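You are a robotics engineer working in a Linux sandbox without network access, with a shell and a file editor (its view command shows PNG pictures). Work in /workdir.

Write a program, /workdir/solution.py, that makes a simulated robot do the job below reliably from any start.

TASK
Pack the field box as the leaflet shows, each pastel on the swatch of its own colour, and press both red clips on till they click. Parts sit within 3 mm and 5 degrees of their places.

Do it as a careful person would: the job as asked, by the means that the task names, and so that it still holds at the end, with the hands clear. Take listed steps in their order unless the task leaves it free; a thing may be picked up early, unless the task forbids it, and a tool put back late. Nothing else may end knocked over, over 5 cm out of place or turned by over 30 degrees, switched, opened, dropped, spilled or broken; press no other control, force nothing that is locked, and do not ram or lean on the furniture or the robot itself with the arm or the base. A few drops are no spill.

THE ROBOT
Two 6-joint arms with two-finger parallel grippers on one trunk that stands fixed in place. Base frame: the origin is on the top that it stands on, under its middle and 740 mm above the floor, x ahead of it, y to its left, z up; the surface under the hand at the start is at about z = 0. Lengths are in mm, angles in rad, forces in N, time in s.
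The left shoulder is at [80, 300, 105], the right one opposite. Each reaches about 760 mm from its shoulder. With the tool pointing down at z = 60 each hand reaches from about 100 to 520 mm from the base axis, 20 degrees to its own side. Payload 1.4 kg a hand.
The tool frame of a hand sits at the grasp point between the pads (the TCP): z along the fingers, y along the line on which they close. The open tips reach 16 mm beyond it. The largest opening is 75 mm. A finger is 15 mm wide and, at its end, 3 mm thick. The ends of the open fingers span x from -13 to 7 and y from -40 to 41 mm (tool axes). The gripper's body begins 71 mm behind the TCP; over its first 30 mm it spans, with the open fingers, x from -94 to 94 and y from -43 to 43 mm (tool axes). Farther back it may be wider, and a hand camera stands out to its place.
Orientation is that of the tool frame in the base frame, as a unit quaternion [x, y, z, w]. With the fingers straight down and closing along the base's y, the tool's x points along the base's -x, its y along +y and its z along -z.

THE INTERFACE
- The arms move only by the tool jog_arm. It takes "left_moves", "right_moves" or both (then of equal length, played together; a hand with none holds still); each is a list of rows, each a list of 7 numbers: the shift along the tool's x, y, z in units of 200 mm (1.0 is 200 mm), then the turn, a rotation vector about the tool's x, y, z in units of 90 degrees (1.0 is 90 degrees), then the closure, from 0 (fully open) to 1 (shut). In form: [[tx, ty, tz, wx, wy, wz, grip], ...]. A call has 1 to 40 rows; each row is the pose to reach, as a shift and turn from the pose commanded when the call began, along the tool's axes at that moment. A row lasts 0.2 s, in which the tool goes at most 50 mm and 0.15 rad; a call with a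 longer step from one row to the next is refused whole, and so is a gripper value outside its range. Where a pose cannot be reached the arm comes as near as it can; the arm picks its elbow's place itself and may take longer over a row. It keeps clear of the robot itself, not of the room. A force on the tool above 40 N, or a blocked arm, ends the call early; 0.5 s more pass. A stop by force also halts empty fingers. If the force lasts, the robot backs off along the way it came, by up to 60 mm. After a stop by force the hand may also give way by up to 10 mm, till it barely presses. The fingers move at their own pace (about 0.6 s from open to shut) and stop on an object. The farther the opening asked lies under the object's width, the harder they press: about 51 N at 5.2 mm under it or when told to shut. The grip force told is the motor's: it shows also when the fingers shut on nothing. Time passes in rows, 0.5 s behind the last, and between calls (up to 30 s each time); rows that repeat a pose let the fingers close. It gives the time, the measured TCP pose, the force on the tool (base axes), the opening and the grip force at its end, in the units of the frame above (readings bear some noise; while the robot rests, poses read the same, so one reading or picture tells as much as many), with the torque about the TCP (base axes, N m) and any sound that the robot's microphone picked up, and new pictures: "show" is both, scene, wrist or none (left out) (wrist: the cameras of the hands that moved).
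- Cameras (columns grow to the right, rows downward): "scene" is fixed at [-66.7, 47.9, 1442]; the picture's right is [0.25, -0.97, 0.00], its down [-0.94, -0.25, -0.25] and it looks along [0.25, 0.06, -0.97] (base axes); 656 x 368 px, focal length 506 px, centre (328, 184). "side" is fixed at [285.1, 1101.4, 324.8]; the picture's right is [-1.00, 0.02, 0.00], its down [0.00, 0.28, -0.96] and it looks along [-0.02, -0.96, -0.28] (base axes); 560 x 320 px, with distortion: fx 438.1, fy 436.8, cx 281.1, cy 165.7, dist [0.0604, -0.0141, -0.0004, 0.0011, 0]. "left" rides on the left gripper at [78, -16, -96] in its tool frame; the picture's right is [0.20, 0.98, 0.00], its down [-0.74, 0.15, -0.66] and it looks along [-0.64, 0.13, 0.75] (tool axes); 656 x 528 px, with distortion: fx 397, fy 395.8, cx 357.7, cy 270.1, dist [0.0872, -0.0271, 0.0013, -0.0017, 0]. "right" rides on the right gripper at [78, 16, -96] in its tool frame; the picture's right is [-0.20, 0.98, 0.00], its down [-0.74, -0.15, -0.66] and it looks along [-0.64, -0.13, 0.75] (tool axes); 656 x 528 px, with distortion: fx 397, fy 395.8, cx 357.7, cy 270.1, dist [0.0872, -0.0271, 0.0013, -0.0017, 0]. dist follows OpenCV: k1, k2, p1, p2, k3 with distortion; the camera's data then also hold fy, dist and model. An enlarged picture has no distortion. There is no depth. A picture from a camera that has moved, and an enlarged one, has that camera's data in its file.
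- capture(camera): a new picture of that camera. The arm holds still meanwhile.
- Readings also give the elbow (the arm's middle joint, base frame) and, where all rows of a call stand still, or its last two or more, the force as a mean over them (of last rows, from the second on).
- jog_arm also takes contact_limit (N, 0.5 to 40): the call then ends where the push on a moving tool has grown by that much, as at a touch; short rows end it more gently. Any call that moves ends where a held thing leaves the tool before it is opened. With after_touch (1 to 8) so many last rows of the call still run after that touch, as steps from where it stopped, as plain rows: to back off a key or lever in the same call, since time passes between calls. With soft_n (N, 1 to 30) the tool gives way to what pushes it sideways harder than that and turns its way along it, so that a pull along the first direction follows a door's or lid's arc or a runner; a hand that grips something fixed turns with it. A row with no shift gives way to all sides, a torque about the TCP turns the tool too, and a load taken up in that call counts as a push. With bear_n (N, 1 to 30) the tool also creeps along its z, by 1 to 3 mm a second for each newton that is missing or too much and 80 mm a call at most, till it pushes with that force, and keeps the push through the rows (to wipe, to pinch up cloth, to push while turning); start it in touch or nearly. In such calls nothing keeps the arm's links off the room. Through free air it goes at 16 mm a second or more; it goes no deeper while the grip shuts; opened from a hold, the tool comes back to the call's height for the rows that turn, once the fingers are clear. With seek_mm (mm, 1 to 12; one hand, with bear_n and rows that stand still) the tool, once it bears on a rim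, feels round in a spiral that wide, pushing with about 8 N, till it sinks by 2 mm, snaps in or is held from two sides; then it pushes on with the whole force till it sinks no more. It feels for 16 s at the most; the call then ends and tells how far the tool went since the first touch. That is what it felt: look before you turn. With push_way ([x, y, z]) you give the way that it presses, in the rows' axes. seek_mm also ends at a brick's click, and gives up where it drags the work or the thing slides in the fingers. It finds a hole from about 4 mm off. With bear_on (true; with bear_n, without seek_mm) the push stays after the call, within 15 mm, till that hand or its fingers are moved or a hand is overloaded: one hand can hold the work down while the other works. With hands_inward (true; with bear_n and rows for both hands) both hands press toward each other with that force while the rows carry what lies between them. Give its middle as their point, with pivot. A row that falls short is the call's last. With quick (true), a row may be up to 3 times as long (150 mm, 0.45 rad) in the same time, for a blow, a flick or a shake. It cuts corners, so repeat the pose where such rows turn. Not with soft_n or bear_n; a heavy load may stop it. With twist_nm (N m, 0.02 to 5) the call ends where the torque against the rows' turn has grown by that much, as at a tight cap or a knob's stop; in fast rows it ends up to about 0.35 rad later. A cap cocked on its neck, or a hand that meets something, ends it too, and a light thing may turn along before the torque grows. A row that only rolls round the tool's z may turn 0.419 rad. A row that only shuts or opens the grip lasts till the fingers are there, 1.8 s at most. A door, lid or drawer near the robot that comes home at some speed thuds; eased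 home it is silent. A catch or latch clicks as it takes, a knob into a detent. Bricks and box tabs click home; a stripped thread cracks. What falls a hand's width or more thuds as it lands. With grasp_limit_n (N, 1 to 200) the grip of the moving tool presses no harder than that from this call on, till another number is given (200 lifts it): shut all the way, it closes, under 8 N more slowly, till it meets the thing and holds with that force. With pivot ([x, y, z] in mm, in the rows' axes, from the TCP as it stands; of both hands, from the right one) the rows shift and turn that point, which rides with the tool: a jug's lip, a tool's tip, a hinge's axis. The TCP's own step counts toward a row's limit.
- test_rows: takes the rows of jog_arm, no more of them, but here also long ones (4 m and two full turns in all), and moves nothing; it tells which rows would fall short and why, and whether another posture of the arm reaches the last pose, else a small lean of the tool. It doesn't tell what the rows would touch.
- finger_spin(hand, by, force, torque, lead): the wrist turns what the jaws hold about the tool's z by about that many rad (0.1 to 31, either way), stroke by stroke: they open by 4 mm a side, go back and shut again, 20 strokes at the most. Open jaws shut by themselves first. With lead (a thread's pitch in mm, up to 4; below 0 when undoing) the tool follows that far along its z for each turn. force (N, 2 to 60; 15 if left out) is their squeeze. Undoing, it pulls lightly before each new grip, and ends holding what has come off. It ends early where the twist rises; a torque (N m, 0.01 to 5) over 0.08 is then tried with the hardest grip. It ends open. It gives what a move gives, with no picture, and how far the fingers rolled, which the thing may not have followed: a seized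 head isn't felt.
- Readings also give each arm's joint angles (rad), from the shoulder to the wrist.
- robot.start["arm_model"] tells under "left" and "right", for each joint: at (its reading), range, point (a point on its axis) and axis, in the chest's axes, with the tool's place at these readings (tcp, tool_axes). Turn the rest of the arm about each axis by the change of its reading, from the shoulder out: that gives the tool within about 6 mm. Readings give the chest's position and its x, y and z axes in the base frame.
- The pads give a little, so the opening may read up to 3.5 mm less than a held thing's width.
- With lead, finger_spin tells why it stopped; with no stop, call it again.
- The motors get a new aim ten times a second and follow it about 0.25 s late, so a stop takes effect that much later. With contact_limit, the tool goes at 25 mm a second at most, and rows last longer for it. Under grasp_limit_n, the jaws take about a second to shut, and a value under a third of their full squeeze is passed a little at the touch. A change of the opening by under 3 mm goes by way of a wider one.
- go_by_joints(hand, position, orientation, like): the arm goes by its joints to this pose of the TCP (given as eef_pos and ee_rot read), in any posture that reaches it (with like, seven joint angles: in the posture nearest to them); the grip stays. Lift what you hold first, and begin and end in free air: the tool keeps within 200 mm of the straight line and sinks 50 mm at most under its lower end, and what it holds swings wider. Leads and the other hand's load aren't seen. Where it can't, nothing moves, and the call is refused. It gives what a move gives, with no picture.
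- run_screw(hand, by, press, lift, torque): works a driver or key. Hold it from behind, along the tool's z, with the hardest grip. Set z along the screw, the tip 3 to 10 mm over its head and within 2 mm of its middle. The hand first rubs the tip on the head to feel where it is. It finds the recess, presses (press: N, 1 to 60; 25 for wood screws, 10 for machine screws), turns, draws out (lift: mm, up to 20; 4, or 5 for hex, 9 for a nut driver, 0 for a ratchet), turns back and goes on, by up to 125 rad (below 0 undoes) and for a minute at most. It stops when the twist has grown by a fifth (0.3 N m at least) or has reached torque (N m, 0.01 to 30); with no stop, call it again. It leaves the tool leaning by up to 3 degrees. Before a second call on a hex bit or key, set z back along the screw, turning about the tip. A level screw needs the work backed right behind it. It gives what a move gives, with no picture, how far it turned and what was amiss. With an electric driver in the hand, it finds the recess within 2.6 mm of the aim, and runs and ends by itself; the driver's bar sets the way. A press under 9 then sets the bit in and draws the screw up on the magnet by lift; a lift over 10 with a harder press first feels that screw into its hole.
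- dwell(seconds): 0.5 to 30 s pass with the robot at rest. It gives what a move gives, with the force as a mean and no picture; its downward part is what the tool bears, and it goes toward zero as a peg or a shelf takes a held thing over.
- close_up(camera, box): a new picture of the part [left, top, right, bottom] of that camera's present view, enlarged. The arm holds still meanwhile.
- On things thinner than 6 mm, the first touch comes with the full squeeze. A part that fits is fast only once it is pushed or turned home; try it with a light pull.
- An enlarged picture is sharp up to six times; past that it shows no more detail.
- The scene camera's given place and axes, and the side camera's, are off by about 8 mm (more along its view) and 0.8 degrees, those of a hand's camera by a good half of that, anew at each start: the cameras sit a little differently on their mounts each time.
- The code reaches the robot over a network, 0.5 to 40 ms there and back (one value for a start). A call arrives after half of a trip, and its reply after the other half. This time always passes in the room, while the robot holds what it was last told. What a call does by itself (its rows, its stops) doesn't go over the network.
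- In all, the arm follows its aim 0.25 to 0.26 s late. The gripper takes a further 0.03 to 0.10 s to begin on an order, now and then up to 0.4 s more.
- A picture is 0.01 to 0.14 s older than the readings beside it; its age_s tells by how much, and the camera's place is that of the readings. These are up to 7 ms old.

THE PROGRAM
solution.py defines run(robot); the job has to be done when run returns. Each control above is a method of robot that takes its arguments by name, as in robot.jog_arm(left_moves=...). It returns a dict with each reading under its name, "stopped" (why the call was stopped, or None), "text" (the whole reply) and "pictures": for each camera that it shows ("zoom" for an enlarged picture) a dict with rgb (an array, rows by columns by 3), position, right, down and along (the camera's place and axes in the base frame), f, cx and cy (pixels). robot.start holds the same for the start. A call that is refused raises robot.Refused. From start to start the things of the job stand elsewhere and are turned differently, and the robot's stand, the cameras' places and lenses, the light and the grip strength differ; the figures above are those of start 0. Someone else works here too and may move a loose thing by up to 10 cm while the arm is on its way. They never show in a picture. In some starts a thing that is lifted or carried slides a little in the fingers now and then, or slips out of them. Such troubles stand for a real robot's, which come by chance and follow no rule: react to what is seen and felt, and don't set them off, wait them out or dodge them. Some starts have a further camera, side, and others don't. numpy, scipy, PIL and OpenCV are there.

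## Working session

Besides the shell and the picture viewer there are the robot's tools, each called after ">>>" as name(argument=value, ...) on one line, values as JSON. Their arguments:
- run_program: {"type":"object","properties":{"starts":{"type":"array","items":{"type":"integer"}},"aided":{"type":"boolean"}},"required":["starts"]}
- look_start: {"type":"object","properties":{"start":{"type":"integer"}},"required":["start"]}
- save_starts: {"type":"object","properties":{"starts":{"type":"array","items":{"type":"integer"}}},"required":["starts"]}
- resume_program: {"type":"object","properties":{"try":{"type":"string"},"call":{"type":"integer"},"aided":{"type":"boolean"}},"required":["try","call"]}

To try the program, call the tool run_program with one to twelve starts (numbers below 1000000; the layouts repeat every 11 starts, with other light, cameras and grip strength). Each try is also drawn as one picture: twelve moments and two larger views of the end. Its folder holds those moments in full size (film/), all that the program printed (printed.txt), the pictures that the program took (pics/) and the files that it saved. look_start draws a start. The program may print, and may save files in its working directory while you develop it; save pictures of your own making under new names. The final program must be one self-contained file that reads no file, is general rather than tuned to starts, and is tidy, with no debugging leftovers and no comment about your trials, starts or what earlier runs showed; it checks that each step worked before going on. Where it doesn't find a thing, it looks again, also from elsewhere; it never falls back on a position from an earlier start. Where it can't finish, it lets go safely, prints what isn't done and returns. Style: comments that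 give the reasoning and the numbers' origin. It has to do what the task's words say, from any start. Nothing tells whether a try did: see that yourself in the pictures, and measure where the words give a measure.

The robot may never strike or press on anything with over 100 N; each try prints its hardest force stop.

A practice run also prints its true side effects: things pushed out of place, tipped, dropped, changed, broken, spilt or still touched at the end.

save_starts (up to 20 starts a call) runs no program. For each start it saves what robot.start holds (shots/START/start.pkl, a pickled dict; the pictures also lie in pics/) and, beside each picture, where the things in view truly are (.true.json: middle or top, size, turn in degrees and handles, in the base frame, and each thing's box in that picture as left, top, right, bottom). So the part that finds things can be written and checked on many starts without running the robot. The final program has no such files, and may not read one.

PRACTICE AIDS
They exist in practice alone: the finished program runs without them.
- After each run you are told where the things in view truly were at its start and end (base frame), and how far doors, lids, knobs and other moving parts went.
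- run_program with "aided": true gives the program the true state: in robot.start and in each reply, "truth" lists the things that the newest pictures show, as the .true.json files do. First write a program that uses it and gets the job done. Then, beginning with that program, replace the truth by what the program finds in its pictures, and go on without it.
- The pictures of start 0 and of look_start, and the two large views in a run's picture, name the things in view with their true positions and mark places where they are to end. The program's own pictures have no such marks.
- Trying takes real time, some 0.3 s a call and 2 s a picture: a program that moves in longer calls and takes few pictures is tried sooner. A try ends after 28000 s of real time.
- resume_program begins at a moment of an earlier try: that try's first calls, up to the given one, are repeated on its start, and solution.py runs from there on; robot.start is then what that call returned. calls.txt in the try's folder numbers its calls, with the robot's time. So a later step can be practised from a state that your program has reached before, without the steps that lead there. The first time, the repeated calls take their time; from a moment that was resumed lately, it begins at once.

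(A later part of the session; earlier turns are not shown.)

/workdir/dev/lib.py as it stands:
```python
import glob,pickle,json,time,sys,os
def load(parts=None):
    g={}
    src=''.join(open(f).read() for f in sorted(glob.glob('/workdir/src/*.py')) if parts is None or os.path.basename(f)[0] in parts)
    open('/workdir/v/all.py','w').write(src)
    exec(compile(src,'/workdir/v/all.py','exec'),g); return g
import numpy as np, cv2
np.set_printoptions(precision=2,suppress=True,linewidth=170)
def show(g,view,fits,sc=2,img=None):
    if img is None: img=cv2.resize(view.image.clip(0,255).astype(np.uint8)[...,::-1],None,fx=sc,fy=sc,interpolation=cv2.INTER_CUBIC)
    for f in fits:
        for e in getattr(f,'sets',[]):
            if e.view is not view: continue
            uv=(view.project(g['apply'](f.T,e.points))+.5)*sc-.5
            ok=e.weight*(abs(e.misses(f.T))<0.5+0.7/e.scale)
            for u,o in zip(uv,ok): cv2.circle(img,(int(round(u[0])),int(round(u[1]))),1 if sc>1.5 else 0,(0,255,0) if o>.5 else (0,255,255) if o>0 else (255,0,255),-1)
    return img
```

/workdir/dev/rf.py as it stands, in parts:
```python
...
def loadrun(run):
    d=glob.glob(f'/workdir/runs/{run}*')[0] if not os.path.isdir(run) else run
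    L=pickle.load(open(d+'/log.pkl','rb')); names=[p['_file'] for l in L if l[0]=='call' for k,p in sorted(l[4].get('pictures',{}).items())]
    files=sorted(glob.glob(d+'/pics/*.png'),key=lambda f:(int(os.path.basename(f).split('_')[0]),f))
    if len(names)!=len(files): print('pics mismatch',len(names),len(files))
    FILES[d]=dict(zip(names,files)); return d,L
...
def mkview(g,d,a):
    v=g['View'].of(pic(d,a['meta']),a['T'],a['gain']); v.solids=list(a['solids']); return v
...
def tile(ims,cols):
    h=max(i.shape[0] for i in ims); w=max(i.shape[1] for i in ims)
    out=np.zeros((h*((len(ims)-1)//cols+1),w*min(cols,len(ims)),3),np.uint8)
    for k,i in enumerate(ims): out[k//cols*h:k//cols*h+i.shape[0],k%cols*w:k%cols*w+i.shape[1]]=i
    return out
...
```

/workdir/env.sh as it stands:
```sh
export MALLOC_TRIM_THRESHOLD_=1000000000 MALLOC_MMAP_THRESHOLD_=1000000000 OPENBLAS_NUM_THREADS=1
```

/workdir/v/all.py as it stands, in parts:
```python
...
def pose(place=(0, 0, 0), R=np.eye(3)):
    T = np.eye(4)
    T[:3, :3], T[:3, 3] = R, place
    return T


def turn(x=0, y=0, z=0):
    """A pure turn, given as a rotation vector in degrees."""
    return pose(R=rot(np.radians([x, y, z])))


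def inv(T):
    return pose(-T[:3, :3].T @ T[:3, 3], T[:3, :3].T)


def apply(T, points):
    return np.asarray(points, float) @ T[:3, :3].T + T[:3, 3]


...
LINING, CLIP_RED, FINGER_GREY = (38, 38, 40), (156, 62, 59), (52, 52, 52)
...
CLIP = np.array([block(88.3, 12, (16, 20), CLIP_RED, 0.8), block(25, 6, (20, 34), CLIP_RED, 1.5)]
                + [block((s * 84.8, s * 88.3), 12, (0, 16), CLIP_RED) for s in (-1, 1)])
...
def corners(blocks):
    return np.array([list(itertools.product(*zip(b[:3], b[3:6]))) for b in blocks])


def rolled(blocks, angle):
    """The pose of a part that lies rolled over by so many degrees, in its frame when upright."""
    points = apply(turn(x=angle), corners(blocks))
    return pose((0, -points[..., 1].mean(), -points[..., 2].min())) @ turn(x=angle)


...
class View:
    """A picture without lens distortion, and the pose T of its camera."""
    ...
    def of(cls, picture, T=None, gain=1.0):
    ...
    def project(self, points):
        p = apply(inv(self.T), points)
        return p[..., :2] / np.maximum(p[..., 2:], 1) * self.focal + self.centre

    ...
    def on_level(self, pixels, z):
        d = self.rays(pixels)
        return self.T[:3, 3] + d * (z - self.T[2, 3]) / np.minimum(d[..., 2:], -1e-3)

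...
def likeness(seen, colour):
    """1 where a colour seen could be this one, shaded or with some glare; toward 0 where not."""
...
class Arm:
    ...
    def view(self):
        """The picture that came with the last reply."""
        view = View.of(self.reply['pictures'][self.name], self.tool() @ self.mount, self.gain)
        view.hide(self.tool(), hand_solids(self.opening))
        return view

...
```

```bash
cd /workdir; cat src/b_kit.py src/c_fit.py
```

```text
# ---------------------------------------------------------------- the kit
# Every part is a stack of blocks with its origin in the middle of its underside and x along
# its length. Sizes and colours (sRGB, on a face that looks up) were measured in close-ups.

WALNUT, FOAM, PAPER = (119, 91, 77), (87, 89, 95), (145, 133, 110)
BRASS, PLYWOOD, LIME = (180, 140, 55), (185, 164, 127), (209, 190, 156)
LINING, CLIP_RED, FINGER_GREY = (38, 38, 40), (156, 62, 59), (52, 52, 52)
BOARD, BOARD_TOP = (170, 150, 116), 8           # the board that most of the kit lies on
PALETTE = {                                     # in the leaflet's order, bay after bay
    'pink': (212, 141, 173), 'red': (186, 50, 56), 'orange': (196, 114, 49),
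    'yellow': (212, 186, 50), 'purple': (110, 65, 154), 'blue': (47, 83, 187),
    'teal': (41, 146, 151), 'green': (71, 138, 69), 'black': (41, 41, 44),
    'brown': (107, 70, 51), 'grey': (133, 134, 140), 'white': (218, 218, 215)}

BAY, ROW = 92, 33                               # pitch of the bays (x) and of the pockets (y)
FLOOR, SWATCH, FOAM_TOP, RIM = 8, 12.3, 19.8, 39.8      # heights in the box
POCKETS = grid([-BAY, 0, BAY], ROW * (np.arange(4) - 1.5))


def block(x, y, z, colour, radius=0.3):
    """Low corner, high corner, colour, edge radius. A lone number spans both sides of 0."""
    x, y = ((-v, v) if np.isscalar(v) else sorted(v) for v in (x, y))
    return (x[0], y[0], z[0], x[1], y[1], z[1], *colour, radius)


def box_blocks():
    """The empty box. Its lead-in chamfers (1.5 wide, 3 deep) are modelled as steps."""
    blocks = [block(144, 84, (0, FLOOR), WALNUT)]
    for s in (-1, 1):
        blocks += [block((s * 134.8, s * 144), 84, (FLOOR, RIM - 3), WALNUT),
                   block((s * 136.3, s * 144), 84, (FLOOR, RIM), WALNUT),
                   block(136.3, (s * 79.3, s * 84), (FLOOR, RIM), WALNUT)]
        for x, u in grid([-BAY / 2, BAY / 2], [-1, 1]):
            blocks.append(block((x + u * 12.9, x + u * 16.8), (s * 84, s * 88), (20, RIM), BRASS))
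    for x in (-BAY, 0, BAY):
        low, high = max(x - 42.6, -134.8), min(x + 42.6, 134.8)
        for s in (-1, 1):
            blocks += [block((low, high), (s * 75, s * 79.3), (FLOOR, RIM - 3), WALNUT),
                       block((low + 1.5, high - 1.5), (s * 76.5, s * 79.3), (FLOOR, RIM), WALNUT),
                       block((x + s * 29.2, low if s < 0 else high), 75, (FLOOR, FOAM_TOP), FOAM)]
        ribs = np.r_[-75, grid(POCKETS[:4, 1], [-9.5, 9.5]).sum(1), 75].reshape(-1, 2)
        blocks += [block((x - 29.2, x + 29.2), rib, (FLOOR, FOAM_TOP), FOAM) for rib in ribs]
        blocks.append(block((x - 30, x + 30), 70, (FLOOR, SWATCH - 0.1), FOAM))
    blocks += [block((x - 28, x + 28), (y - 8.7, y + 8.7), (FLOOR, SWATCH), PAPER, 0)
               for x, y in POCKETS]
    return np.array(blocks)


def swatch_colour(part):
    """A swatch is a scribble with about a fifth of the paper showing."""
    return 0.8 * part.mark[6:9] + 0.2 * np.array(PAPER)


def pastel_blocks(colour):
    return np.array([block(28, 8.5, (0, 17), colour, 1.5)])


BOX = box_blocks()
DIVIDER = np.array([block(78, 3, (0, 30), LIME, 0.4)])
COVER = np.array([block(73.9, 41.9, (0, 9), LINING, 1.5), block(74, 42, (6, 10), PLYWOOD, 0.5),
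                  block(22, 7, (10, 28), WALNUT, 1.5)])
CLIP = np.array([block(88.3, 12, (16, 20), CLIP_RED, 0.8), block(25, 6, (20, 34), CLIP_RED, 1.5)]
                + [block((s * 84.8, s * 88.3), 12, (0, 16), CLIP_RED) for s in (-1, 1)])
RACK = np.array([block(86, 16, (0, 11), BOARD)])        # the rails that a divider stands between
BOX_HULL = np.array([block(144, 84, (0, SWATCH), WALNUT)]       # coarse, for keeping clear
                    + [block((s * 134.8, s * 144), 84, (0, RIM), WALNUT) for s in (-1, 1)]
                    + [block(144, (s * 75, s * 86), (0, RIM), WALNUT) for s in (-1, 1)])


class Part:
    """A thing to be packed, what is known of it, and how it is handled.

    seat    its pose in the box when packed
    mark    the block whose top face it is searched by
    hold    the block that the fingers hold it by; `tip`: the fingertips' height on it
    along   how far from the middle it may be held, toward the end that the camera is on
    entry   how far above its seat it first meets the box
    """

    def __init__(self, kind, name, blocks, seat, mark, hold, tip, along, entry, force):
        self.kind, self.name, self.blocks, self.seat = kind, name, blocks, seat
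        self.mark, self.hold, self.tip, self.along = blocks[mark], blocks[hold], tip, along
        self.entry, self.force = entry, force
        # Held by the ends of its handle, a cover or clip lies across the hand's picture, which
        # then shows both of its ends and both walls. Held by the sides, only one end would show.
        self.side = 90 if kind in ('cover', 'clip') else 0
        self.T = None           # where it lies loose, if that is known
        self.last = None        # else where it was lost sight of
        self.absent = []        # where a hand has looked for it in vain
        self.origin = None      # where it lay when it was last taken up
        self.shunned = {}       # extra cost for each arm and side that has failed to take it there
        self.regrips = 0        # how often it has been set down again
        self.misses = 0         # how often it has failed to go in
        self.packed = False


KINDS = 'divider', 'pastel', 'cover', 'clip'     # the leaflet's four steps


def kit():
    """All parts in the leaflet's order."""
    def across(x, z):
        return pose((x, 0, z)) @ turn(z=90)
    # A divider is held off its middle so that the camera sees one end. A pastel is held by its
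    # upper half, which stands out of the foam, and gently, being chalk.
    return ([Part('divider', f'divider {k + 1}', DIVIDER, across(x, FLOOR), 0, 0, 15, (24, 32), RIM - FLOOR, 30)
             for k, x in enumerate((-BAY / 2, BAY / 2))]
            + [Part('pastel', f'{name} pastel', pastel_blocks(colour), pose((x, y, SWATCH)), 0, 0, 8,
                    (0, -9, 9, -17, 17), FOAM_TOP - SWATCH, 15)
               for (name, colour), (x, y) in zip(PALETTE.items(), POCKETS)]
            + [Part('cover', f'cover {k + 1}', COVER, across(x, RIM - 10), 2, 2, 13.5, (0,), 10, 30)
               for k, x in enumerate((-BAY, 0, BAY))]
            + [Part('clip', f'clip {k + 1}', CLIP, across(x, RIM - 16), 0, 1, 22.5, (0,), 16, 45)
               for k, x in enumerate((-BAY / 2, BAY / 2))])


def moved(blocks, T):
    """Blocks after a shift and quarter turns."""
    a, b = apply(T, blocks[:, :3]), apply(T, blocks[:, 3:6])
    return np.c_[np.minimum(a, b), np.maximum(a, b), blocks[:, 6:]]


def corners(blocks):
    return np.array([list(itertools.product(*zip(b[:3], b[3:6]))) for b in blocks])


def rolled(blocks, angle):
    """The pose of a part that lies rolled over by so many degrees, in its frame when upright."""
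    points = apply(turn(x=angle), corners(blocks))
    return pose((0, -points[..., 1].mean(), -points[..., 2].min())) @ turn(x=angle)


def block_gap(points, T, blocks):
    """Distance from the points to the nearest of these blocks; negative inside."""
    p = apply(inv(T), points)[:, None]
    d = np.maximum(blocks[:, :3] - p, p - blocks[:, 3:6])
    return (np.linalg.norm(d.clip(0), axis=2) + d.max(2).clip(max=0)).min()


# The outline of a finger as its camera sees it, from the root over the tip and back along the
# fin: tool x, distance outward from the pad, tool z.
FINGER = np.array([
    (7, 25, -53), (7, 7.9, -13.3), (7, 2.6, 14), (3.1, 2.4, 15.8), (-0.3, 0, 16), (-3.3, 0, 15.3),
    (-6.6, 0, 13.5), (-11.2, 0, 7.1), (-16.1, 0, 2.6), (-20.7, 0.35, -3.3), (-25.6, 0.55, -9),
    (-32, 1.2, -13.6), (-36, 1.3, -20), (-40.7, 1.65, -26), (-46.4, 2, -31.8)])


def finger(points, side, opening):
    return (np.asarray(points, float) + [0, opening / 2, 0]) * [1, side, 1]


def hand_points(opening):
    """Points on the hand's underside, closer together toward the fingertips."""
    slices = [(15.5, -3, 4, 2.6), (13, -7, 7, 3), (7, -11, 7, 4.2), (2.5, -16, 7, 5), (-3, -21, 7, 6),
              (-9, -26, 7, 7), (-14, -32, 7, 8.2), (-20, -36, 7, 11), (-26, -41, 7, 13.5),
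              (-32, -47, 7, 16), (-39, -66, 7, 19), (-46, -85, 7, 22), (-55, -90, 7, 25)]
    side = np.vstack([grid(np.linspace(a, b, int((b - a) / 7) + 2), [0, thick], [z]) for z, a, b, thick in slices])
    body = grid(np.linspace(-96, 20, 9), np.linspace(-45, 45, 7), [-68, -105])
    camera = grid([62, 78, 94], [-30, -15, 0, 15, 30], [-80, -112])
    return np.vstack([finger(side, -1, opening), finger(side, 1, opening), body, camera])


def hand_solids(opening):
    """Convex pieces, as their corners in the tool frame, that block the hand camera's view."""
    tip = np.r_[FINGER[1:10], [(7, 0, 16), (7, 0, -13.3), (-25, 6, -13.3)]]
    root = np.r_[FINGER[:2], FINGER[9:], [(7, 0, -13.3), (7, 0, -60), (7, 25, -60), (-85, 2, -46),
                                          (-85, 25, -55), (-25, 6, -13.3), (-85, 0, -60)]]
    body = grid([-140, -12], [-70, 70], [-58, -150])
    return [finger(p, s, opening) for p in (tip, root) for s in (-1, 1)] + [body]


# ---------------------------------------------------------------- fitting models to pictures

class View:
    """A picture without lens distortion, and the pose T of its camera."""

    def __init__(self, image, focal, centre, T, valid, gain=1.0):
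        self.focal, self.centre = np.array(focal, float), np.array(centre, float)
        self.T, self.raw, self.valid, self.gain = T, image, valid, gain
        self.image = cv2.GaussianBlur(image / np.float32(gain), (0, 0), 0.7)    # against grain
        self.solids = []        # whatever hides the scene, as half-spaces in the camera's frame

    @classmethod
    def of(cls, picture, T=None, gain=1.0):
        image = picture['rgb']
        valid = np.ones(image.shape[:2], np.uint8)
        focal = picture['f'], picture.get('fy', picture['f'])
        centre = picture['cx'] - 0.5, picture['cy'] - 0.5       # OpenCV counts pixel middles
        if 'dist' in picture:
            K = np.array([[focal[0], 0, centre[0]], [0, focal[1], centre[1]], [0, 0, 1]])
            maps = cv2.initUndistortRectifyMap(K, np.array(picture['dist'], float), None, K,
                                               valid.shape[::-1], cv2.CV_32FC1)
            image = cv2.remap(image, *maps, cv2.INTER_CUBIC, borderMode=cv2.BORDER_REPLICATE)
            valid = cv2.remap(valid, *maps, cv2.INTER_NEAREST)
        return cls(image, focal, centre, camera_pose(picture) if T is None else T, valid, gain)

    def project(self, points):
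        p = apply(inv(self.T), points)
        return p[..., :2] / np.maximum(p[..., 2:], 1) * self.focal + self.centre

    def rays(self, pixels):
        xy = (np.asarray(pixels, float) - self.centre) / self.focal
        return np.concatenate([xy, np.ones_like(xy[..., :1])], -1) @ self.T[:3, :3].T

    def on_level(self, pixels, z):
        d = self.rays(pixels)
        return self.T[:3, 3] + d * (z - self.T[2, 3]) / np.minimum(d[..., 2:], -1e-3)

    def colours(self, pixels):
        return sample(self.image, pixels)

    def hide(self, T, solids):
        """From now on skip what lies behind these convex pieces, given in the frame T."""
        self.solids += [ConvexHull(apply(inv(self.T) @ T, s)).equations for s in solids]

    def sees(self, points, margin=1.0):
        seen = sample(self.valid, self.project(points), cv2.INTER_NEAREST) > 0
        p = apply(inv(self.T), points)
        for planes in self.solids:
            rate = p @ planes[:, :3].T
            t = (margin - planes[:, 3]) / np.where(abs(rate) < 1e-9, 1e-9, rate)
            enter = np.where(rate < 0, t, 0).max(1)
            seen &= enter > np.where(rate >= 0, t, 1).min(1).clip(max=1)
        return seen & (p[:, 2] > 20)


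def camera_pose(picture):
    U, _, V = np.linalg.svd(np.c_[picture['right'], picture['down'], picture['along']])
    return pose(picture['position'], U @ V)


def sample(image, pixels, mode=cv2.INTER_LINEAR):
    """The image's values at any array of pixels; 0 outside of it."""
    pixels = np.asarray(pixels, np.float32)
    shape = pixels.shape[:-1] + image.shape[2:]
    if not pixels.size:
        return np.zeros(shape, image.dtype)
    rows = pixels.reshape(-1, pixels.shape[-2] if pixels.ndim > 2 else 1, 2)
    return cv2.remap(image, rows, None, mode).reshape(shape)


def cast(blocks, eye, points):
    """For the rays from the eye through the points: the block hit first (-1: none), and
    the colour seen there, with upright faces at 0.6 of a top face's brightness."""
    d = points - eye
    slope = (1 / np.where(abs(d) < 1e-9, 1e-9, d)).T
    depth, which, top = np.full(len(d), np.inf), np.full(len(d), -1), np.zeros(len(d), bool)
    for k, b in enumerate(blocks):
        low, high = (b[:3] - eye)[:, None] * slope, (b[3:6] - eye)[:, None] * slope
        near = np.minimum(low, high)
        enter = near.max(0)
        hit = (enter <= np.maximum(low, high).min(0)) & (enter > 0) & (enter < depth)
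        depth[hit], which[hit], top[hit] = enter[hit], k, near[2, hit] == enter[hit]
    return which, blocks[which, 6:9] * np.where(top, 1, 0.6)[:, None]


def likeness(seen, colour):
    """1 where a colour seen could be this one, shaded or with some glare; toward 0 where not."""
    colour = np.asarray(colour, np.float32)
    hue, tint = (c - c.mean(-1, keepdims=True) for c in (seen, colour))
    level = (seen.mean(-1) + 10) / (colour.mean(-1) + 10)
    shade = level.clip(0.4, 1.4)
    size = np.linalg.norm(tint, axis=-1)
    share = ((hue * tint).sum(-1) / (size ** 2 + 1)).clip(0.55 * shade.clip(max=1), 1.3 * shade)
    off = np.linalg.norm(hue - share[..., None] * tint, axis=-1)
    allowed = 4 + shade * (0.09 * colour.mean(-1) + 0.14 * size)
    return 1 / (1 + (off / allowed) ** 4 + (np.log(level / shade) / 0.35) ** 2)


class Edges:
    """Points on the edges of a model that a view should show, with the colours on both sides."""

    def __init__(self, view, T, points, along, outward, inner, outer):
        keep = view.sees(apply(T, points + outward)) & view.sees(apply(T, points - outward))
        self.view = view
        self.points, self.along, self.outward = points[keep], along[keep], outward[keep]
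        self.inner, self.outer = inner[keep], outer[keep]       # outer is nan where not known

    @classmethod
    def of_blocks(cls, view, T, blocks, others=None):
        """The blocks' edges every 3 mm; `others` hide and back them but are not fitted. A lone
        thin block's short edges get more points, as nothing else tells where it ends."""
        eye = apply(inv(T), view.T[:3, 3])
        rows = []
        for k, b in enumerate(blocks):
            for axis in range(3):
                half = (b[3 + axis] - b[axis]) / 2 - b[9] - 1
                count = max(int(half / 1.5), 7 * (len(blocks) == 1 and half < 3))
                steps = ((np.arange(count) + 0.5) / max(count, 1) * 2 - 1) * half
                rows.append(grid([k], [axis], [-1, 1], [-1, 1], steps))
        k, axis, s1, s2, step = np.vstack(rows).T
        k, axis = k.astype(int), axis.astype(int)
        b, along = blocks[k], np.eye(3)[axis]
        n1, n2 = np.eye(3)[(axis + 1) % 3] * s1[:, None], np.eye(3)[(axis + 2) % 3] * s2[:, None]
        radius = b[:, 9:]
        core = (b[:, :3] + b[:, 3:6]) / 2 + along * step[:, None]
        core += ((b[:, 3:6] - b[:, :3]) / 2 - radius) * (n1 + n2)
        front1, front2 = (((eye - core) * n).sum(1, keepdims=True) > radius for n in (n1, n2))
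        outward = unit(np.cross(along, eye - core))
        outward *= np.sign((outward * np.where(front1, n2, n1)).sum(1, keepdims=True))
        # A rounded edge shows at its middle between two faces in view, else at its outline.
        points = core + radius * np.where(front1 & front2, (n1 + n2) / np.sqrt(2), outward)
        keep = (front1 | front2)[:, 0]
        keep[keep] = view.sees(apply(T, points[keep]))
        k, points, along, outward, radius = (a[keep] for a in (k, points, along, outward, radius))

        scene = blocks if others is None else np.vstack([blocks, others])
        pixel = np.linalg.norm(points - eye, axis=1, keepdims=True) / view.focal[0]
        keep = cast(scene, eye, points - outward * 0.05)[0] == k
        points, along, outward, radius, pixel = (a[keep] for a in (points, along, outward, radius, pixel))
        inner = cast(scene, eye, points - outward * 1.6 * pixel)[1]
        behind, outer = cast(scene, eye, points + outward * (1.6 * pixel + 0.42 * radius))
        keep = (behind < 0) | (np.linalg.norm(outer - inner, axis=1) > 20)
        outer[behind < 0] = np.nan
        return cls(view, T, *(a[keep] for a in (points, along, outward, inner, outer)))

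    def scan(self, T, reach):
        """Rate the places up to `reach` mm to both sides of each point as its edge (0 to 1)."""
        view, R = self.view, T[:3, :3]
        points = apply(T, self.points)
        self.at = view.project(points)
        tangent = unit(view.project(points + 0.1 * self.along @ R.T) - self.at)
        self.normal = tangent[:, ::-1] * [-1, 1]
        rate = ((view.project(points + 0.1 * self.outward @ R.T) - self.at) * self.normal).sum(1)
        self.normal *= np.sign(rate)[:, None]
        self.scale = abs(rate) * 10                                     # pixels per mm
        n = int(2 * reach * np.median(self.scale)) + 2
        self.offsets = np.arange(-n, n + 1) / 2                         # half-pixel steps
        line = self.at[:, None] + np.arange(-n - 5, n + 6)[:, None] / 2 * self.normal[:, None]
        seen = sum(view.colours(line + a * tangent[:, None]) for a in (-1.5, 0, 1.5)) / 3
        step = seen[:, 7:-3] - seen[:, 3:-7]
        known = ~np.isnan(self.outer[:, 0])
        self.strength = np.empty(step.shape[:2], np.float32)
        # Between two known colours the step must go the right way; against an unknown
        # background, the inner side must have the part's colour and the outer rather not.
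        change = (self.outer - self.inner)[known]
        full = np.linalg.norm(change, axis=1, keepdims=True).clip(40, 110) * 0.3
        self.strength[known] = (step[known] * unit(change)[:, None]).sum(2).clip(0) / full
        like = likeness(seen[~known], self.inner[~known, None])
        self.strength[~known] = (np.linalg.norm(step[~known], axis=2) / 18
                                 * like[:, :-10] * (1 - 0.5 * like[:, 10:]))
        inside = sample(view.valid, line, cv2.INTER_NEAREST)
        self.strength *= inside[:, :-10] * inside[:, 10:]

    def match(self, T, reach):
        """The plane through the camera and the best edge near each point, and a weight."""
        self.scan(T, reach)
        s, index = self.strength, np.arange(len(self.at))
        peak = (s[:, 1:-1] >= s[:, :-2]) & (s[:, 1:-1] > s[:, 2:])
        near = np.exp(-(self.offsets[1:-1] / (reach * self.scale[:, None] + 1)) ** 2)
        merit = peak * s[:, 1:-1].clip(max=1.5) * near
        k = merit.argmax(1) + 1
        before, best, after = s[index, k - 1], s[index, k], s[index, k + 1]
        offset = self.offsets[k] + ((before - after) / (before - 2 * best + after - 1e-9) / 4).clip(-1, 1)
        rays = self.view.rays(self.at + offset[:, None] * self.normal)
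        self.planes = unit(np.cross(rays, self.along @ T[:3, :3].T))
        self.weight = (merit.max(1) > 0) * ((best - 0.2) / 0.6).clip(0, 1)

    def misses(self, T):
        return ((apply(T, self.points) - self.view.T[:3, 3]) * self.planes).sum(1)


class Fit:
    """The pose T of a model that best explains the edges in some views, near a guess.

    `edges` gives the model's Edges for a view and a pose. `doubt` holds the standard deviations
    of the guess in the model's own axes. `support` is the share of the edges that were found
    where they should be, and `count` the number of points on them.
    """

    def __init__(self, views, edges, guess, doubt, start=None, reach=4.0, normal=2):
        self.T = guess if start is None else start
        self.support, self.count = 0.0, 0
        for stage, width in enumerate([reach * 0.7 ** k for k in range(9) if reach * 0.7 ** k > 1] + [0.8]):
            if stage % 3 == 0:
                self.sets = [e for e in (edges(v, self.T) for v in views) if len(e.points) > 3]
                if not self.sets:
                    return
                if stage == 0 and start is None:
                    self.T = self.search(doubt, normal)
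            for e in self.sets:
                e.match(self.T, width)
            for _ in range(3):
                self.improve(guess, doubt, width / 2)
        found = np.concatenate([e.weight * (abs(e.misses(self.T)) < 0.5 + 0.7 / e.scale) for e in self.sets])
        self.support, self.count = found.mean(), len(found)

    def search(self, doubt, normal):
        """Try all shifts and turns within 2.5 deviations in the plane across one of the model's
        axes: the ground's plane for a part that lies, the pads' plane for one that is held."""
        e = self.sets[0]
        lever = np.r_[1, 1, 1, np.linalg.norm(np.cross(e.points[:, None], np.eye(3)), axis=2).max(0)]
        ways = [(normal + 1) % 3, (normal + 2) % 3, normal + 3]
        span = 2.5 * (doubt * lever)[ways]
        pitch = max(1.0, span.max() / 9)
        tries = grid(*(np.arange(-(s // pitch), s // pitch + 1) * pitch for s in span)) / lever[ways]
        e.scan(self.T, np.hypot(*span[:2]) + span[2] / 2)
        pick = slice(None, None, len(e.points) // 300 + 1)
        width = int(pitch * np.median(e.scale)) * 2 + 1
        merit = cv2.blur(cv2.dilate(e.strength[pick].clip(max=1), np.ones((1, width))), (width, 1))
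        rates = np.c_[e.outward, np.cross(e.points, e.outward)][:, ways] * e.scale[:, None] * 2
        columns = (tries @ rates[pick].T + len(e.offsets) / 2).astype(int).clip(0, len(e.offsets) - 1)
        score = merit[np.arange(len(merit)), columns].mean(1)
        step = np.zeros(6)
        step[ways] = tries[(score - 0.004 * ((tries / doubt[ways]) ** 2).sum(1)).argmax()]
        return self.T @ nudge(step)

    def improve(self, guess, doubt, tolerance):
        """One robust Gauss-Newton step. A point counts as good to 0.7 mm, although it is found
        far more finely, because neighbours share the model's errors."""
        stiffness, pull = np.diag(doubt ** -2.0), gap(self.T, guess) / doubt ** 2
        for e in self.sets:
            miss, normals = e.misses(self.T), e.planes @ self.T[:3, :3]
            J = np.c_[normals, np.cross(e.points, normals)]
            weight = e.weight / (1 + (miss / tolerance) ** 2) / 0.7 ** 2
            stiffness += J.T @ (J * weight[:, None])
            pull -= J.T @ (weight * miss)
        self.T = self.T @ nudge(np.linalg.solve(stiffness, pull))


def fit_blocks(views, blocks, guess, doubt, others=None, **options):
    return Fit(views, lambda v, T: Edges.of_blocks(v, T, blocks, others), guess, doubt, **options)
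```

```bash
cd /workdir; cat src/f_plan.py; cat dev/topple.py; cat dev/mk.py; cat dev/t103.py; cat dev/t104.py; cat dev/rf.py
```

```text
# ---------------------------------------------------------------- choosing grasps

TIP = np.array([-1, 0, 8])      # the middle of the fingertips' rounding, whose radius is 8
REGRIP = 7                      # the cost of setting a part down and taking it anew


class Grasp:
    """A way to take a part. `held` is the part's pose in the tool frame once the pads have
    squared it up; `reach` is the tool's pose in the part's frame just before they close, and
    `above` where it comes from, with the fingertips 7 mm clear of the part."""

    def __init__(self, part, side, along, pitch, lean, twist, play):
        self.side, self.width = side, 2 * part.hold[3 if side % 180 else 4]
        middle = pose((0, 0, part.tip + 8)) @ turn(z=side) @ DOWN @ pose((along, 0, 0))
        hand = turn(y=pitch) @ pose(-TIP)
        self.held, self.reach = inv(middle @ hand), middle @ turn(x=lean, z=twist) @ hand
        self.above = pose((0, 0, part.hold[5] - part.tip + 7)) @ self.reach
        self.opening = min(self.width + 2 * play + 0.3 * (abs(lean) + abs(twist)), 75)
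        self.cost = ((pitch / 12) ** 2 + (abs(lean) + abs(twist)) / 3 + 5 * (side % 180 != part.side)
                     + abs(along - part.along[0]) / 5 + 1.5 * (play < 7))


class Pinch:
    """A grasp for a clip that lies rolled over: on the upper edge of its bar, beside the handle."""

    def __init__(self, side, along, lean):
        middle = pose((along, 7, 18)) @ turn(x=-90) @ turn(z=side) @ DOWN
        self.held, self.reach = inv(middle @ pose(-TIP)), middle @ turn(x=lean) @ pose(-TIP)
        self.above = self.reach @ pose((0, 0, -20))
        self.side, self.width, self.opening, self.cost = side, 4, 20, abs(lean) / 6


PINCHES = sorted((Pinch(*o) for o in grid([0, 180], [-48, 48], np.arange(-36, 37, 12))), key=lambda g: g.cost)


def toppled(part):
    return part.kind == 'clip' and slant(part.T) > 45


def putting(arm):
    """The tool's pose in the frame of a place where it sets its load down. A pinched clip would
    need a level hand, which is too thick for that. So it is left tipped by 22 degrees and falls
    onto its legs: with its weight 20 mm up on a base of 24, it does so from up to 31."""
    return rolled(arm.part.blocks, 22 * (abs(arm.held[1, 2]) > 0.7)) @ inv(arm.held)


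def grasps(part):
    """All ways to take a part, the plainest first. Only a pastel is light and short enough to
    be taken at a slant or askew."""
    if part.kind != 'pastel':
        options = grid(range(0, 360, 180 - part.side), part.along, [0, -10, 10, -20], [0], [0], [7, 4])
    else:
        pitches = [0, -10, 10, -20, 20, -30, 30, -38, -45]      # at -48 the camera is on the ground
        twists = [-20, -10, 0, 10, 20]
        options = np.vstack([grid([0, 180], part.along, pitches, [0], [0], [7, 4]),
                             grid([90, 270], [0], pitches, [0], [0], [7, 4]),
                             grid([90, 270], [0], pitches[-2:], [-9, 0, 9], twists, [4]),
                             grid([0, 180], [0, 12], pitches, [-18, -9, 0, 9, 18], twists, [7])])
    return sorted((Grasp(part, *o) for o in np.unique(options, axis=0)), key=lambda g: g.cost)


def crowding(room):
    """The cost of having only so many mm of room; the map is good to about 2."""
    return 0.1 * max(8 - room, 0) ** 2 + 4 * max(2 - room, 0)


class Scene:
    """What is known of where things are, and what follows for the arms."""

    def __init__(self):
        self.parts = kit()
        self.grasps = {kind: grasps(p) for kind, p in {p.kind: p for p in self.parts}.items()}
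        self.box, self.plan, self.racks = None, None, []

    def contents(self, kinds=KINDS):
        """The packed parts' blocks, in the box's frame."""
        return np.vstack([np.empty((0, 10))]
                         + [moved(p.blocks, p.seat) for p in self.parts if p.packed and p.kind in kinds])

    def box_in_colour(self):
        return np.vstack([BOX, self.contents()] + [moved(np.array([block(17, 6, (0, 0.1), swatch_colour(p))]), p.seat)
                                                   for p in self.parts if p.kind == 'pastel'])

    def things(self, but=None, box=BOX_HULL):
        """Pose and blocks of all that stands about, but for one part."""
        return [(self.box, np.vstack([box, self.contents()]))] + [(T, RACK) for T in self.racks] + [
            (p.T, p.blocks) for p in self.parts if p.T is not None and p is not but]

    def over_box(self, part):
        """The corners of a loose part that lie within the box's outline, in the box's frame."""
        points = apply(inv(self.box) @ part.T, corners(part.blocks)[0])
        return points[(abs(points[:, :2]) < (144, 84)).all(1)]

    def in_box(self, part):
        return part.T is not None and (self.over_box(part)[:, 2] > FOAM_TOP).any()

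    def pinned(self, part):
        """Whether the box rests on this part."""
        return part.T is not None and len(self.over_box(part)) > 0 and not self.in_box(part)

    def room(self, points, but=None):
        """How far these points keep from everything except the ground and one part."""
        middle = points.mean(0)
        span = np.linalg.norm(points - middle, axis=1).max()
        near = [(T, blocks) for T, blocks in self.things(but)
                if np.linalg.norm(T[:3, 3] - middle) < span + abs(blocks[:, :6]).max() * 1.3 + 40]
        robot = block_gap(points, np.eye(4), ROBOT)     # coarse blocks: below 8 mm test_rows decides
        return min([self.plan.clutter_gap(points), max(robot, 0.4 * robot + 4.8)]
                   + [block_gap(points, T, blocks) for T, blocks in near])

    def hand_cost(self, arm, T, opening, part, rise=12):
        """The cost of bringing the hand to T from above; infinite where the arm cannot."""
        q, above = arm.joints(T, 0.06), arm.joints(pose((0, 0, rise)) @ T, 0.03)
        if q is None or above is None:
            return np.inf
        strain = max(3 - 25 * np.minimum(above - LOWEST, HIGHEST - above).min(), 0)
        points = arm.body(q, opening)
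        sunk = max(min(part.T[2, 3] if part.T is not None else 9, BOARD_TOP) + 2 - points[:, 2].min(), 0)
        links = np.linspace(arm.base, T[:3, 3] + [0, 0, 200], 20)       # up to 45 mm to each side
        room = min(self.room(points, part), block_gap(links, np.eye(4), COLUMN) - 42)
        return crowding(room) + 3 * sunk + strain if room > -4 else np.inf

    def seating(self, arm, part, held, width):
        """The cost of packing a part that is held so, and which way round to do it. Held at
        more of a slant, or the other way across, the camera judges it too poorly."""
        if -held[2, 2] < np.cos(np.radians(16)) or (abs(held[0, 0]) > 0.5) == bool(part.side):
            return np.inf, None
        seats = part.seat, part.seat @ turn(z=180)
        costs = [self.hand_cost(arm, self.box @ s @ inv(held), width + 6, part, part.entry + 8) for s in seats]
        return min(costs), seats[np.argmin(costs)]

    def options(self, part, arms):
        """Each arm and grasp that can lift a part, cheapest first, worked out as they are asked for."""
        queue, order, onward = [], itertools.count(), {}
        for grasp in PINCHES if toppled(part) else self.grasps[part.kind]:
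            while queue and queue[0][0] <= grasp.cost:
                yield heapq.heappop(queue)[2:]
            for arm in arms:
                cost = grasp.cost + self.hand_cost(arm, part.T @ grasp.reach, grasp.opening, part)
                if cost < 80:
                    key = arm, grasp.held.tobytes()
                    if key not in onward:
                        seating = self.seating(arm, part, grasp.held, grasp.width)[0] / 3
                        onward[key] = seating if seating < REGRIP else REGRIP * (1 + part.regrips)
                    cost += onward[key] + part.shunned.get((arm, grasp.side), 0)
                    heapq.heappush(queue, (cost, next(order), arm, grasp))
        yield from (option[2:] for option in sorted(queue))

    def lookout(self, arm, T, angles):
        """Readings at cruising height over T, with the hand turned by the handiest of these angles."""
        options = [arm.lifted(arm.near(T @ turn(z=angle) @ DOWN)) for angle in angles]
        return min(options, key=lambda q: crowding(self.room(arm.body(q, 75)))
                   + 5 * (abs(q[5]) > 2) + abs(q[5] - arm.aim[5]))

    def free_spot(self, arm, arms):
        """A pose on bare, even ground where this arm can set its part down and either arm can
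        take it up for packing; failing that, where the part came from."""
        part, area, hand = arm.part, footprint(arm.part.blocks, 7), putting(arm)
        takers = [(g.cost + self.seating(a, part, g.held, g.width)[0] / 3, a, g)
                  for g in self.grasps[part.kind][:30] for a in arms]
        takers = sorted(takers, key=lambda t: t[0])[:6]
        spots = grid(np.arange(130, 491, 15), np.arange(-260, 561, 15))
        from_box, from_hand = (np.linalg.norm(spots - T[:2, 3], axis=1) for T in (self.box, arm.tool()))
        spots, best = spots[np.argsort(from_box + 0.3 * from_hand)], (45, part.origin)
        for rank, (x, y, yaw) in enumerate((*spot, yaw) for spot in spots for yaw in range(0, 180, 30)):
            if rank / 300 > best[0]:
                break
            T = pose((x, y, 0)) @ turn(z=yaw)
            table, board = self.plan.ground_shares(apply(T, area))
            if max(table, board) < 0.97 or not self.plan.even(apply(T, area)):
                continue
            T[2, 3] = BOARD_TOP * (board > table)
            cost = rank / 300 + crowding(self.room(apply(T, area) + [0, 0, 12], part) - 3)
            if cost < best[0]:
                ways = T, T @ turn(z=180)
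                costs = [self.hand_cost(arm, W @ hand, arm.width + 12, part) for W in ways]
                cost, T = cost + min(costs), ways[np.argmin(costs)]
            if cost < best[0]:
                cost += min([2 * REGRIP] + [more - takers[0][0] + self.hand_cost(taker, T @ g.reach, g.opening, part)
                                            for more, taker, g in takers if more < np.inf])
                best = min(best, (cost, T), key=lambda b: b[0])
        return best[1]



# ---- dev: topple clips on purpose, then right them
def _drop(j,part,pitch,h,shift=(0,0),yaw=0):
    arm=j.pick(part); T=arm.tool()
    for s in (1,-1):
        G=pose((T[0,3]+shift[0],T[1,3]+shift[1],h))@turn(z=yaw)@pose(R=T[:3,:3])@turn(y=s*pitch)
        if arm.joints(G,.03) is not None: break
    arm.travel(arm.near(G),settle=True); _p('DROP',part.name,G[:3,3].round(),s*pitch)
    part.T=levelled(arm.tool()@arm.held@pose((0,0,18)),pose((0,0,4))); part.last=part.T[:2,3]
    arm.part=None; arm.open_to(75); arm.grip(); arm.rise()
_sr=Job.see_roll
def _see_roll(s,part):
    global _p
    k=len(_LOG); p=_p; _p=lambda *a:None if a[0]=='  fit' else p(*a)
    try: _sr(s,part)
    finally: _p=p
    F=[l[3] for l in _LOG[k:] if l[0]=='fit']
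    for i in range(0,len(F),24): _p('   ',' '.join('%2d'%(99*f['support']) for f in F[i:i+24]))
    _p('ROLL',part.name,'%.0f'%slant(part.T),part.T[:3,3].round(),'%.0f'%heading(part.T))
Job.see_roll=_see_roll
def _topple(cases,extra=False,finish=False):
    def work(j):
        j.prepare(); clips=sorted([p for p in j.parts if p.kind=='clip'],key=lambda p:p.T[1,3])
        for k,*case in cases:
            part=clips[k]; j.setbacks=0
            if not j.insist(2,lambda:(j.locate(part),_drop(j,part,*case))): break
            j.setbacks=1
            ok=j.insist(4,lambda:(j.locate(part),j.turn_upright(part))); _p('RIGHTED' if ok else 'NOT RIGHTED'); print(case,ok)
            if not ok: break
        if finish:
            for p in clips: j.insist(4,lambda:p.packed or j.pack(p))
            print('clicks',j.fastened())
        j.insist(2,j.empty_hands)
        for a in j.arms: a.rest()
    Job.work=work
"""mk.py run call 'python line' -> resumed dev build"""
import sys,pickle,glob,subprocess
L=pickle.load(open(f'/workdir/runs/{sys.argv[1]}/log.pkl','rb')); S=[l for l in L if l[0]=='state' and l[1]<=int(sys.argv[2])][-1]
print('state at',S[1]); subprocess.run(['/workdir/build.sh',open('/workdir/dev/topple.py').read()+f'\n_resume({S[2]!r})\n'+sys.argv[3]])
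"""toppled clip: which roll fits?"""
from rf import *
import json
g=load('abcde'); globals().update({k:g[k] for k in 'pose turn inv spread apply corners CLIP View fit_blocks hand_solids gap camera_pose grid unit'.split()})
d='/workdir/runs/039_start119/pics/'
def P(n):
    p=json.load(open(d+n+'.json')); p['rgb']=cv2.imread(d+n+'.png')[...,::-1].copy(); return p
ims=[]
for n in '404 423 424 442 443 461 462 536 537 575 576'.split():
    p=P(n+'_left'); v=View.of(p)
    im=v.raw.astype(int); m=(im[...,0]>1.9*im[...,1])&(im[...,0]>80)&(im[...,1]<1.25*im[...,2])
    k,lab,st,_=cv2.connectedComponentsWithStats(m.astype(np.uint8)); m=lab==1+st[1:,4].argmax()
    pts=v.on_level(np.argwhere(m)[:,::-1],22)[:,:2]; c=pts.mean(0); ax=np.linalg.svd(pts-c,full_matrices=False)[2][0]; yaw=np.degrees(np.arctan2(ax[1],ax[0]))
    s=(pts-c)@ax; c=c+ax*(s.max()+s.min())/2
    res=[]
    for roll in (0,90,113,180,-113,-90):
        T=turn(z=yaw)@turn(x=roll)@pose((0,0,-18)); T=pose((*c,4-apply(T,corners(CLIP))[...,2].min()))@T
        f=max((fit_blocks([v],CLIP,pose((0,0,dz))@T,spread(5,5,5,4,3,3),normal=2 if roll%180==0 else 1) for dz in (-10,0,10)),key=lambda f:f.support); res.append((f.support,roll,f))
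    print(n,[(r,round(s,2),f.count,round(np.degrees(gap(turn(z=yaw),pose(R=f.T[:3,:3]))[3]))) for s,r,f in res])
    img=show(g,v,[max(res,key=lambda r:r[0])[2]],1,None)[:340]; cv2.putText(img,n,(5,20),0,.7,(255,255,255),2); ims.append(img)
cv2.imwrite('/workdir/v/r.png',tile(ims,3))
from rf import *
g=load('abcde'); ims=[]
d,L=loadrun('040_start105')
for l in L:
    if l[0]=='survey': print(l[1],[(n,T[:3,3].round(),round(g['heading'](T))) for n,T,p in l[2]['parts'] if not p])
S=[l for l in L if l[0]=='survey'][-1]
for s in [l for l in L if l[0]=='survey'][1:]:
    P=g['Plan'](scene_views(g,d,L,s[1],s[2]['fix']),(-20,-440),(740,840)); im=np.rot90(P.image.clip(0,255).astype(np.uint8)[...,::-1]).copy()
    m=np.rot90((g['likeness'](P.image,g['CLIP_RED'])*255).astype(np.uint8)); ims+=[im[100:],cv2.cvtColor(m.copy(),cv2.COLOR_GRAY2BGR)[100:]]
for l in L:
    if l[0]=='fit' and l[1] in(24,67) and (not ims or l[1]!=globals().get('last')):
        last=l[1]; v=mkview(g,d,l[3]); ims+=[np.hstack([v.raw[...,::-1][:400,80:590],cv2.cvtColor((g['likeness'](v.image,g['CLIP_RED'])*255).astype(np.uint8),cv2.COLOR_GRAY2BGR)[:400,80:590]])]
cv2.imwrite('/workdir/v/r.png',cv2.resize(tile(ims,2),None,fx=.8,fy=.8))
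"""replay fits: rf.py RUN out.png call[,call..] [scale]"""
from lib import *
def loadrun(run):
    d=glob.glob(f'/workdir/runs/{run}*')[0] if not os.path.isdir(run) else run
    L=pickle.load(open(d+'/log.pkl','rb')); names=[p['_file'] for l in L if l[0]=='call' for k,p in sorted(l[4].get('pictures',{}).items())]
    files=sorted(glob.glob(d+'/pics/*.png'),key=lambda f:(int(os.path.basename(f).split('_')[0]),f))
    if len(names)!=len(files): print('pics mismatch',len(names),len(files))
    FILES[d]=dict(zip(names,files)); return d,L
FILES={}
def pic(d,meta):
    p=dict(meta); p['rgb']=cv2.imread(FILES[d][meta['_file']])[...,::-1].copy(); return p
def mkview(g,d,a):
    v=g['View'].of(pic(d,a['meta']),a['T'],a['gain']); v.solids=list(a['solids']); return v
def six(d): return '(%.1f %.1f %.1f | %.1f %.1f %.1f)'%(*d[:3],*np.degrees(d[3:]))
def refit(g,d,a,**o):
    v=mkview(g,d,a); return v,g['fit_blocks']([v],a['blocks'],a['guess'],a['doubt'],a['others'],**{**a['o'],**o})
def tile(ims,cols):
    h=max(i.shape[0] for i in ims); w=max(i.shape[1] for i in ims)
    out=np.zeros((h*((len(ims)-1)//cols+1),w*min(cols,len(ims)),3),np.uint8)
    for k,i in enumerate(ims): out[k//cols*h:k//cols*h+i.shape[0],k%cols*w:k%cols*w+i.shape[1]]=i
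    return out
if __name__=='__main__':
    g=load('abcde'); d,L=loadrun(sys.argv[1]); sc=float(sys.argv[3]) if len(sys.argv)>3 else 1; ims=[]
    for n in map(int,sys.argv[2].split(',')):
        img=None
        for l in L:
            if l[0]=='fit' and l[1]==n:
                v,f=refit(g,d,l[3]); print(n,l[2],'%.2f was %.2f'%(f.support,l[3]['support']),six(g['gap'](l[3]['guess'],f.T)))
                img=show(g,v,[f],sc,img)
        if img is None: img=cv2.resize(cv2.imread([f for k,f in FILES[d].items() if k.startswith(f'{n:03d}_')][0]),None,fx=sc,fy=sc)
        img=img[:int(430*sc)].copy(); cv2.putText(img,str(n),(5,20),0,.7,(255,255,255),2); ims.append(img)
    cv2.imwrite('/workdir/v/r.png',tile(ims,max(1,int(2000/ims[0].shape[1]))))
def scene_views(g,d,L,n,fix=np.eye(4)):
    """views of the last scene capture at or before call n"""
    C=[l for l in L if l[0]=='call' and l[1]<=n]; k=max(i for i,l in enumerate(C) if l[2]=='capture'); V=[]
    for l in C[k:]:
        if l[2] not in('capture','close_up'): break
        p=pic(d,list(l[4]['pictures'].values())[0]); V.append(g['View'].of(p,V[0].T if V else fix@g['camera_pose'](p)))
    return V
```

```bash
cd /workdir/dev; . ../env.sh; cat > t105.py <<'EOF'
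"""toppled clip: silhouette IoU per roll"""
from rf import *
import json
g=load('abcde'); globals().update({k:g[k] for k in 'pose turn inv spread apply corners CLIP View fit_blocks hand_solids gap camera_pose grid unit rolled likeness CLIP_RED'.split()})
def P(d,n):
    p=json.load(open(d+n+'.json')); p['rgb']=cv2.imread(d+n+'.png')[...,::-1].copy(); return p
def axis_of(view,mask,like=None):
    points = view.on_level(np.argwhere(mask)[:, ::-1], 22)[:, :2]
    middle, size, angle = cv2.minAreaRect(np.float32(points))
    T=pose((*middle, 0)) @ turn(z=angle + 90 * (size[1] > size[0]))
    if like is not None and T[:3,0]@like[:3,0]<0: T=T@turn(z=180)
    return T, max(size), min(size)
def sil(view,T):
    mask = np.zeros_like(view.valid)
    for points in view.project(apply(T, corners(CLIP))):
        cv2.fillConvexPoly(mask, cv2.convexHull(np.int32(points.round())), 1)
    return mask & view.valid
V=[]
d='/workdir/runs/039_start119/pics/'
for n in '404 423 442 461 536 575'.split(): V.append((n,View.of(P(d,n+'_left'))))
d,L=loadrun('040_start105'); last=None
for l in L:
    if l[0]=='fit' and l[1]!=last and len(l[3]['blocks'])==4 and np.allclose(l[3]['doubt'][:3],5):
        last=l[1]; V.append((str(l[1]),mkview(g,d,l[3])))
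ims=[]; rolls=np.arange(-165,181,15)
print('    ',' '.join('%4d'%r for r in rolls))
for n,v in V:
    im=v.image; m=(im[...,0]>1.6*im[...,1]+5)&(likeness(im,CLIP_RED)>.5)
    k,lab,st,_=cv2.connectedComponentsWithStats(m.astype(np.uint8))
    C=[(axis_of(v,lab==i),i) for i in range(1,k) if st[i,4]>500]
    (S,ln,wd),i=min(C,key=lambda c:abs(c[0][1]-180)); m=lab==i; res=[]
    for r in rolls:
        T=pose((0,0,4))@S@rolled(CLIP,r)
        for _ in range(2): T=S@inv(axis_of(v,sil(v,T),S)[0])@T
        s=sil(v,T)>0; res.append(((s&m).sum()/(s|m).sum(),r,T))
    print(n.rjust(4),' '.join('%4d'%(100*r[0]) for r in res),'len %.0f %.0f'%(ln,wd))
    b=max(res,key=lambda r:r[0]); img=v.raw[...,::-1].copy()
    cv2.drawContours(img,cv2.findContours(m.astype(np.uint8),cv2.RETR_LIST,1)[0],-1,(0,255,255),1)
    cv2.drawContours(img,cv2.findContours(sil(v,b[2]),cv2.RETR_LIST,1)[0],-1,(255,255,0),1)
    cv2.putText(img,f'{n} {b[1]} {b[0]:.2f}',(5,20),0,.7,(255,255,255),2); ims.append(img[:380])
cv2.imwrite('/workdir/v/r.png',tile(ims,3))
EOF
python3 t105.py
```

```text
     -165 -150 -135 -120 -105  -90  -75  -60  -45  -30  -15    0   15   30   45   60   75   90  105  120  135  150  165  180
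 404   50   49   43   28   43   55   60   67   73   82   86   95   88   72   55   38   56   72   82   79   83   76   61   52 len 181 38
 423   43   42   42   31   36   41   46   52   57   66   71   71   65   59   57   47   55   62   69   77   81   71   55   47 len 195 39
 442   59   59   50   32   42   55   63   67   73   85   88   86   79   66   51   34   48   61   75   78   89   90   70   61 len 199 31
 461   63   63   50   33   43   55   67   72   79   89   88   80   77   65   50   33   47   61   72   73   83   95   76   65 len 199 31
 536   58   60   50   32   42   56   63   69   75   85   89   84   77   65   51   34   48   62   74   78   89   90   71   61 len 200 31
 575   85   79   73   68   56   42   56   63   69   75   86   91   90   87   78   72   65   54   49   65   75   82   84   91 len 163 26
  24   84   78   76   67   60   46   51   61   66   71   83   87   87   86   80   74   67   56   46   63   74   81   85   88 len 161 26
  25   80   64   56   53   53   50   39   33   48   55   60   61   70   76   87   84   79   61   46   45   63   76   86   84 len 185 32
  46   84   79   73   63   47   54   65   73   79   81   90   95   87   78   71   64   53   45   59   71   76   81   87   90 len 159 26
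  47   54   53   52   37   38   52   59   64   70   80   88   93   90   75   59   42   45   62   75   83   85   87   69   59 len 183 32
  66   57   58   59   63   30   61   60   55   54   56   57   57   58   50   49   53   55   52   56   54   57   55   57   56 len 163 23
  67   46   50   59   79   75   71   57   50   46   40   37   34   38   39   37   30   21   30   39   38   35   38   38   42 len 193 37
```

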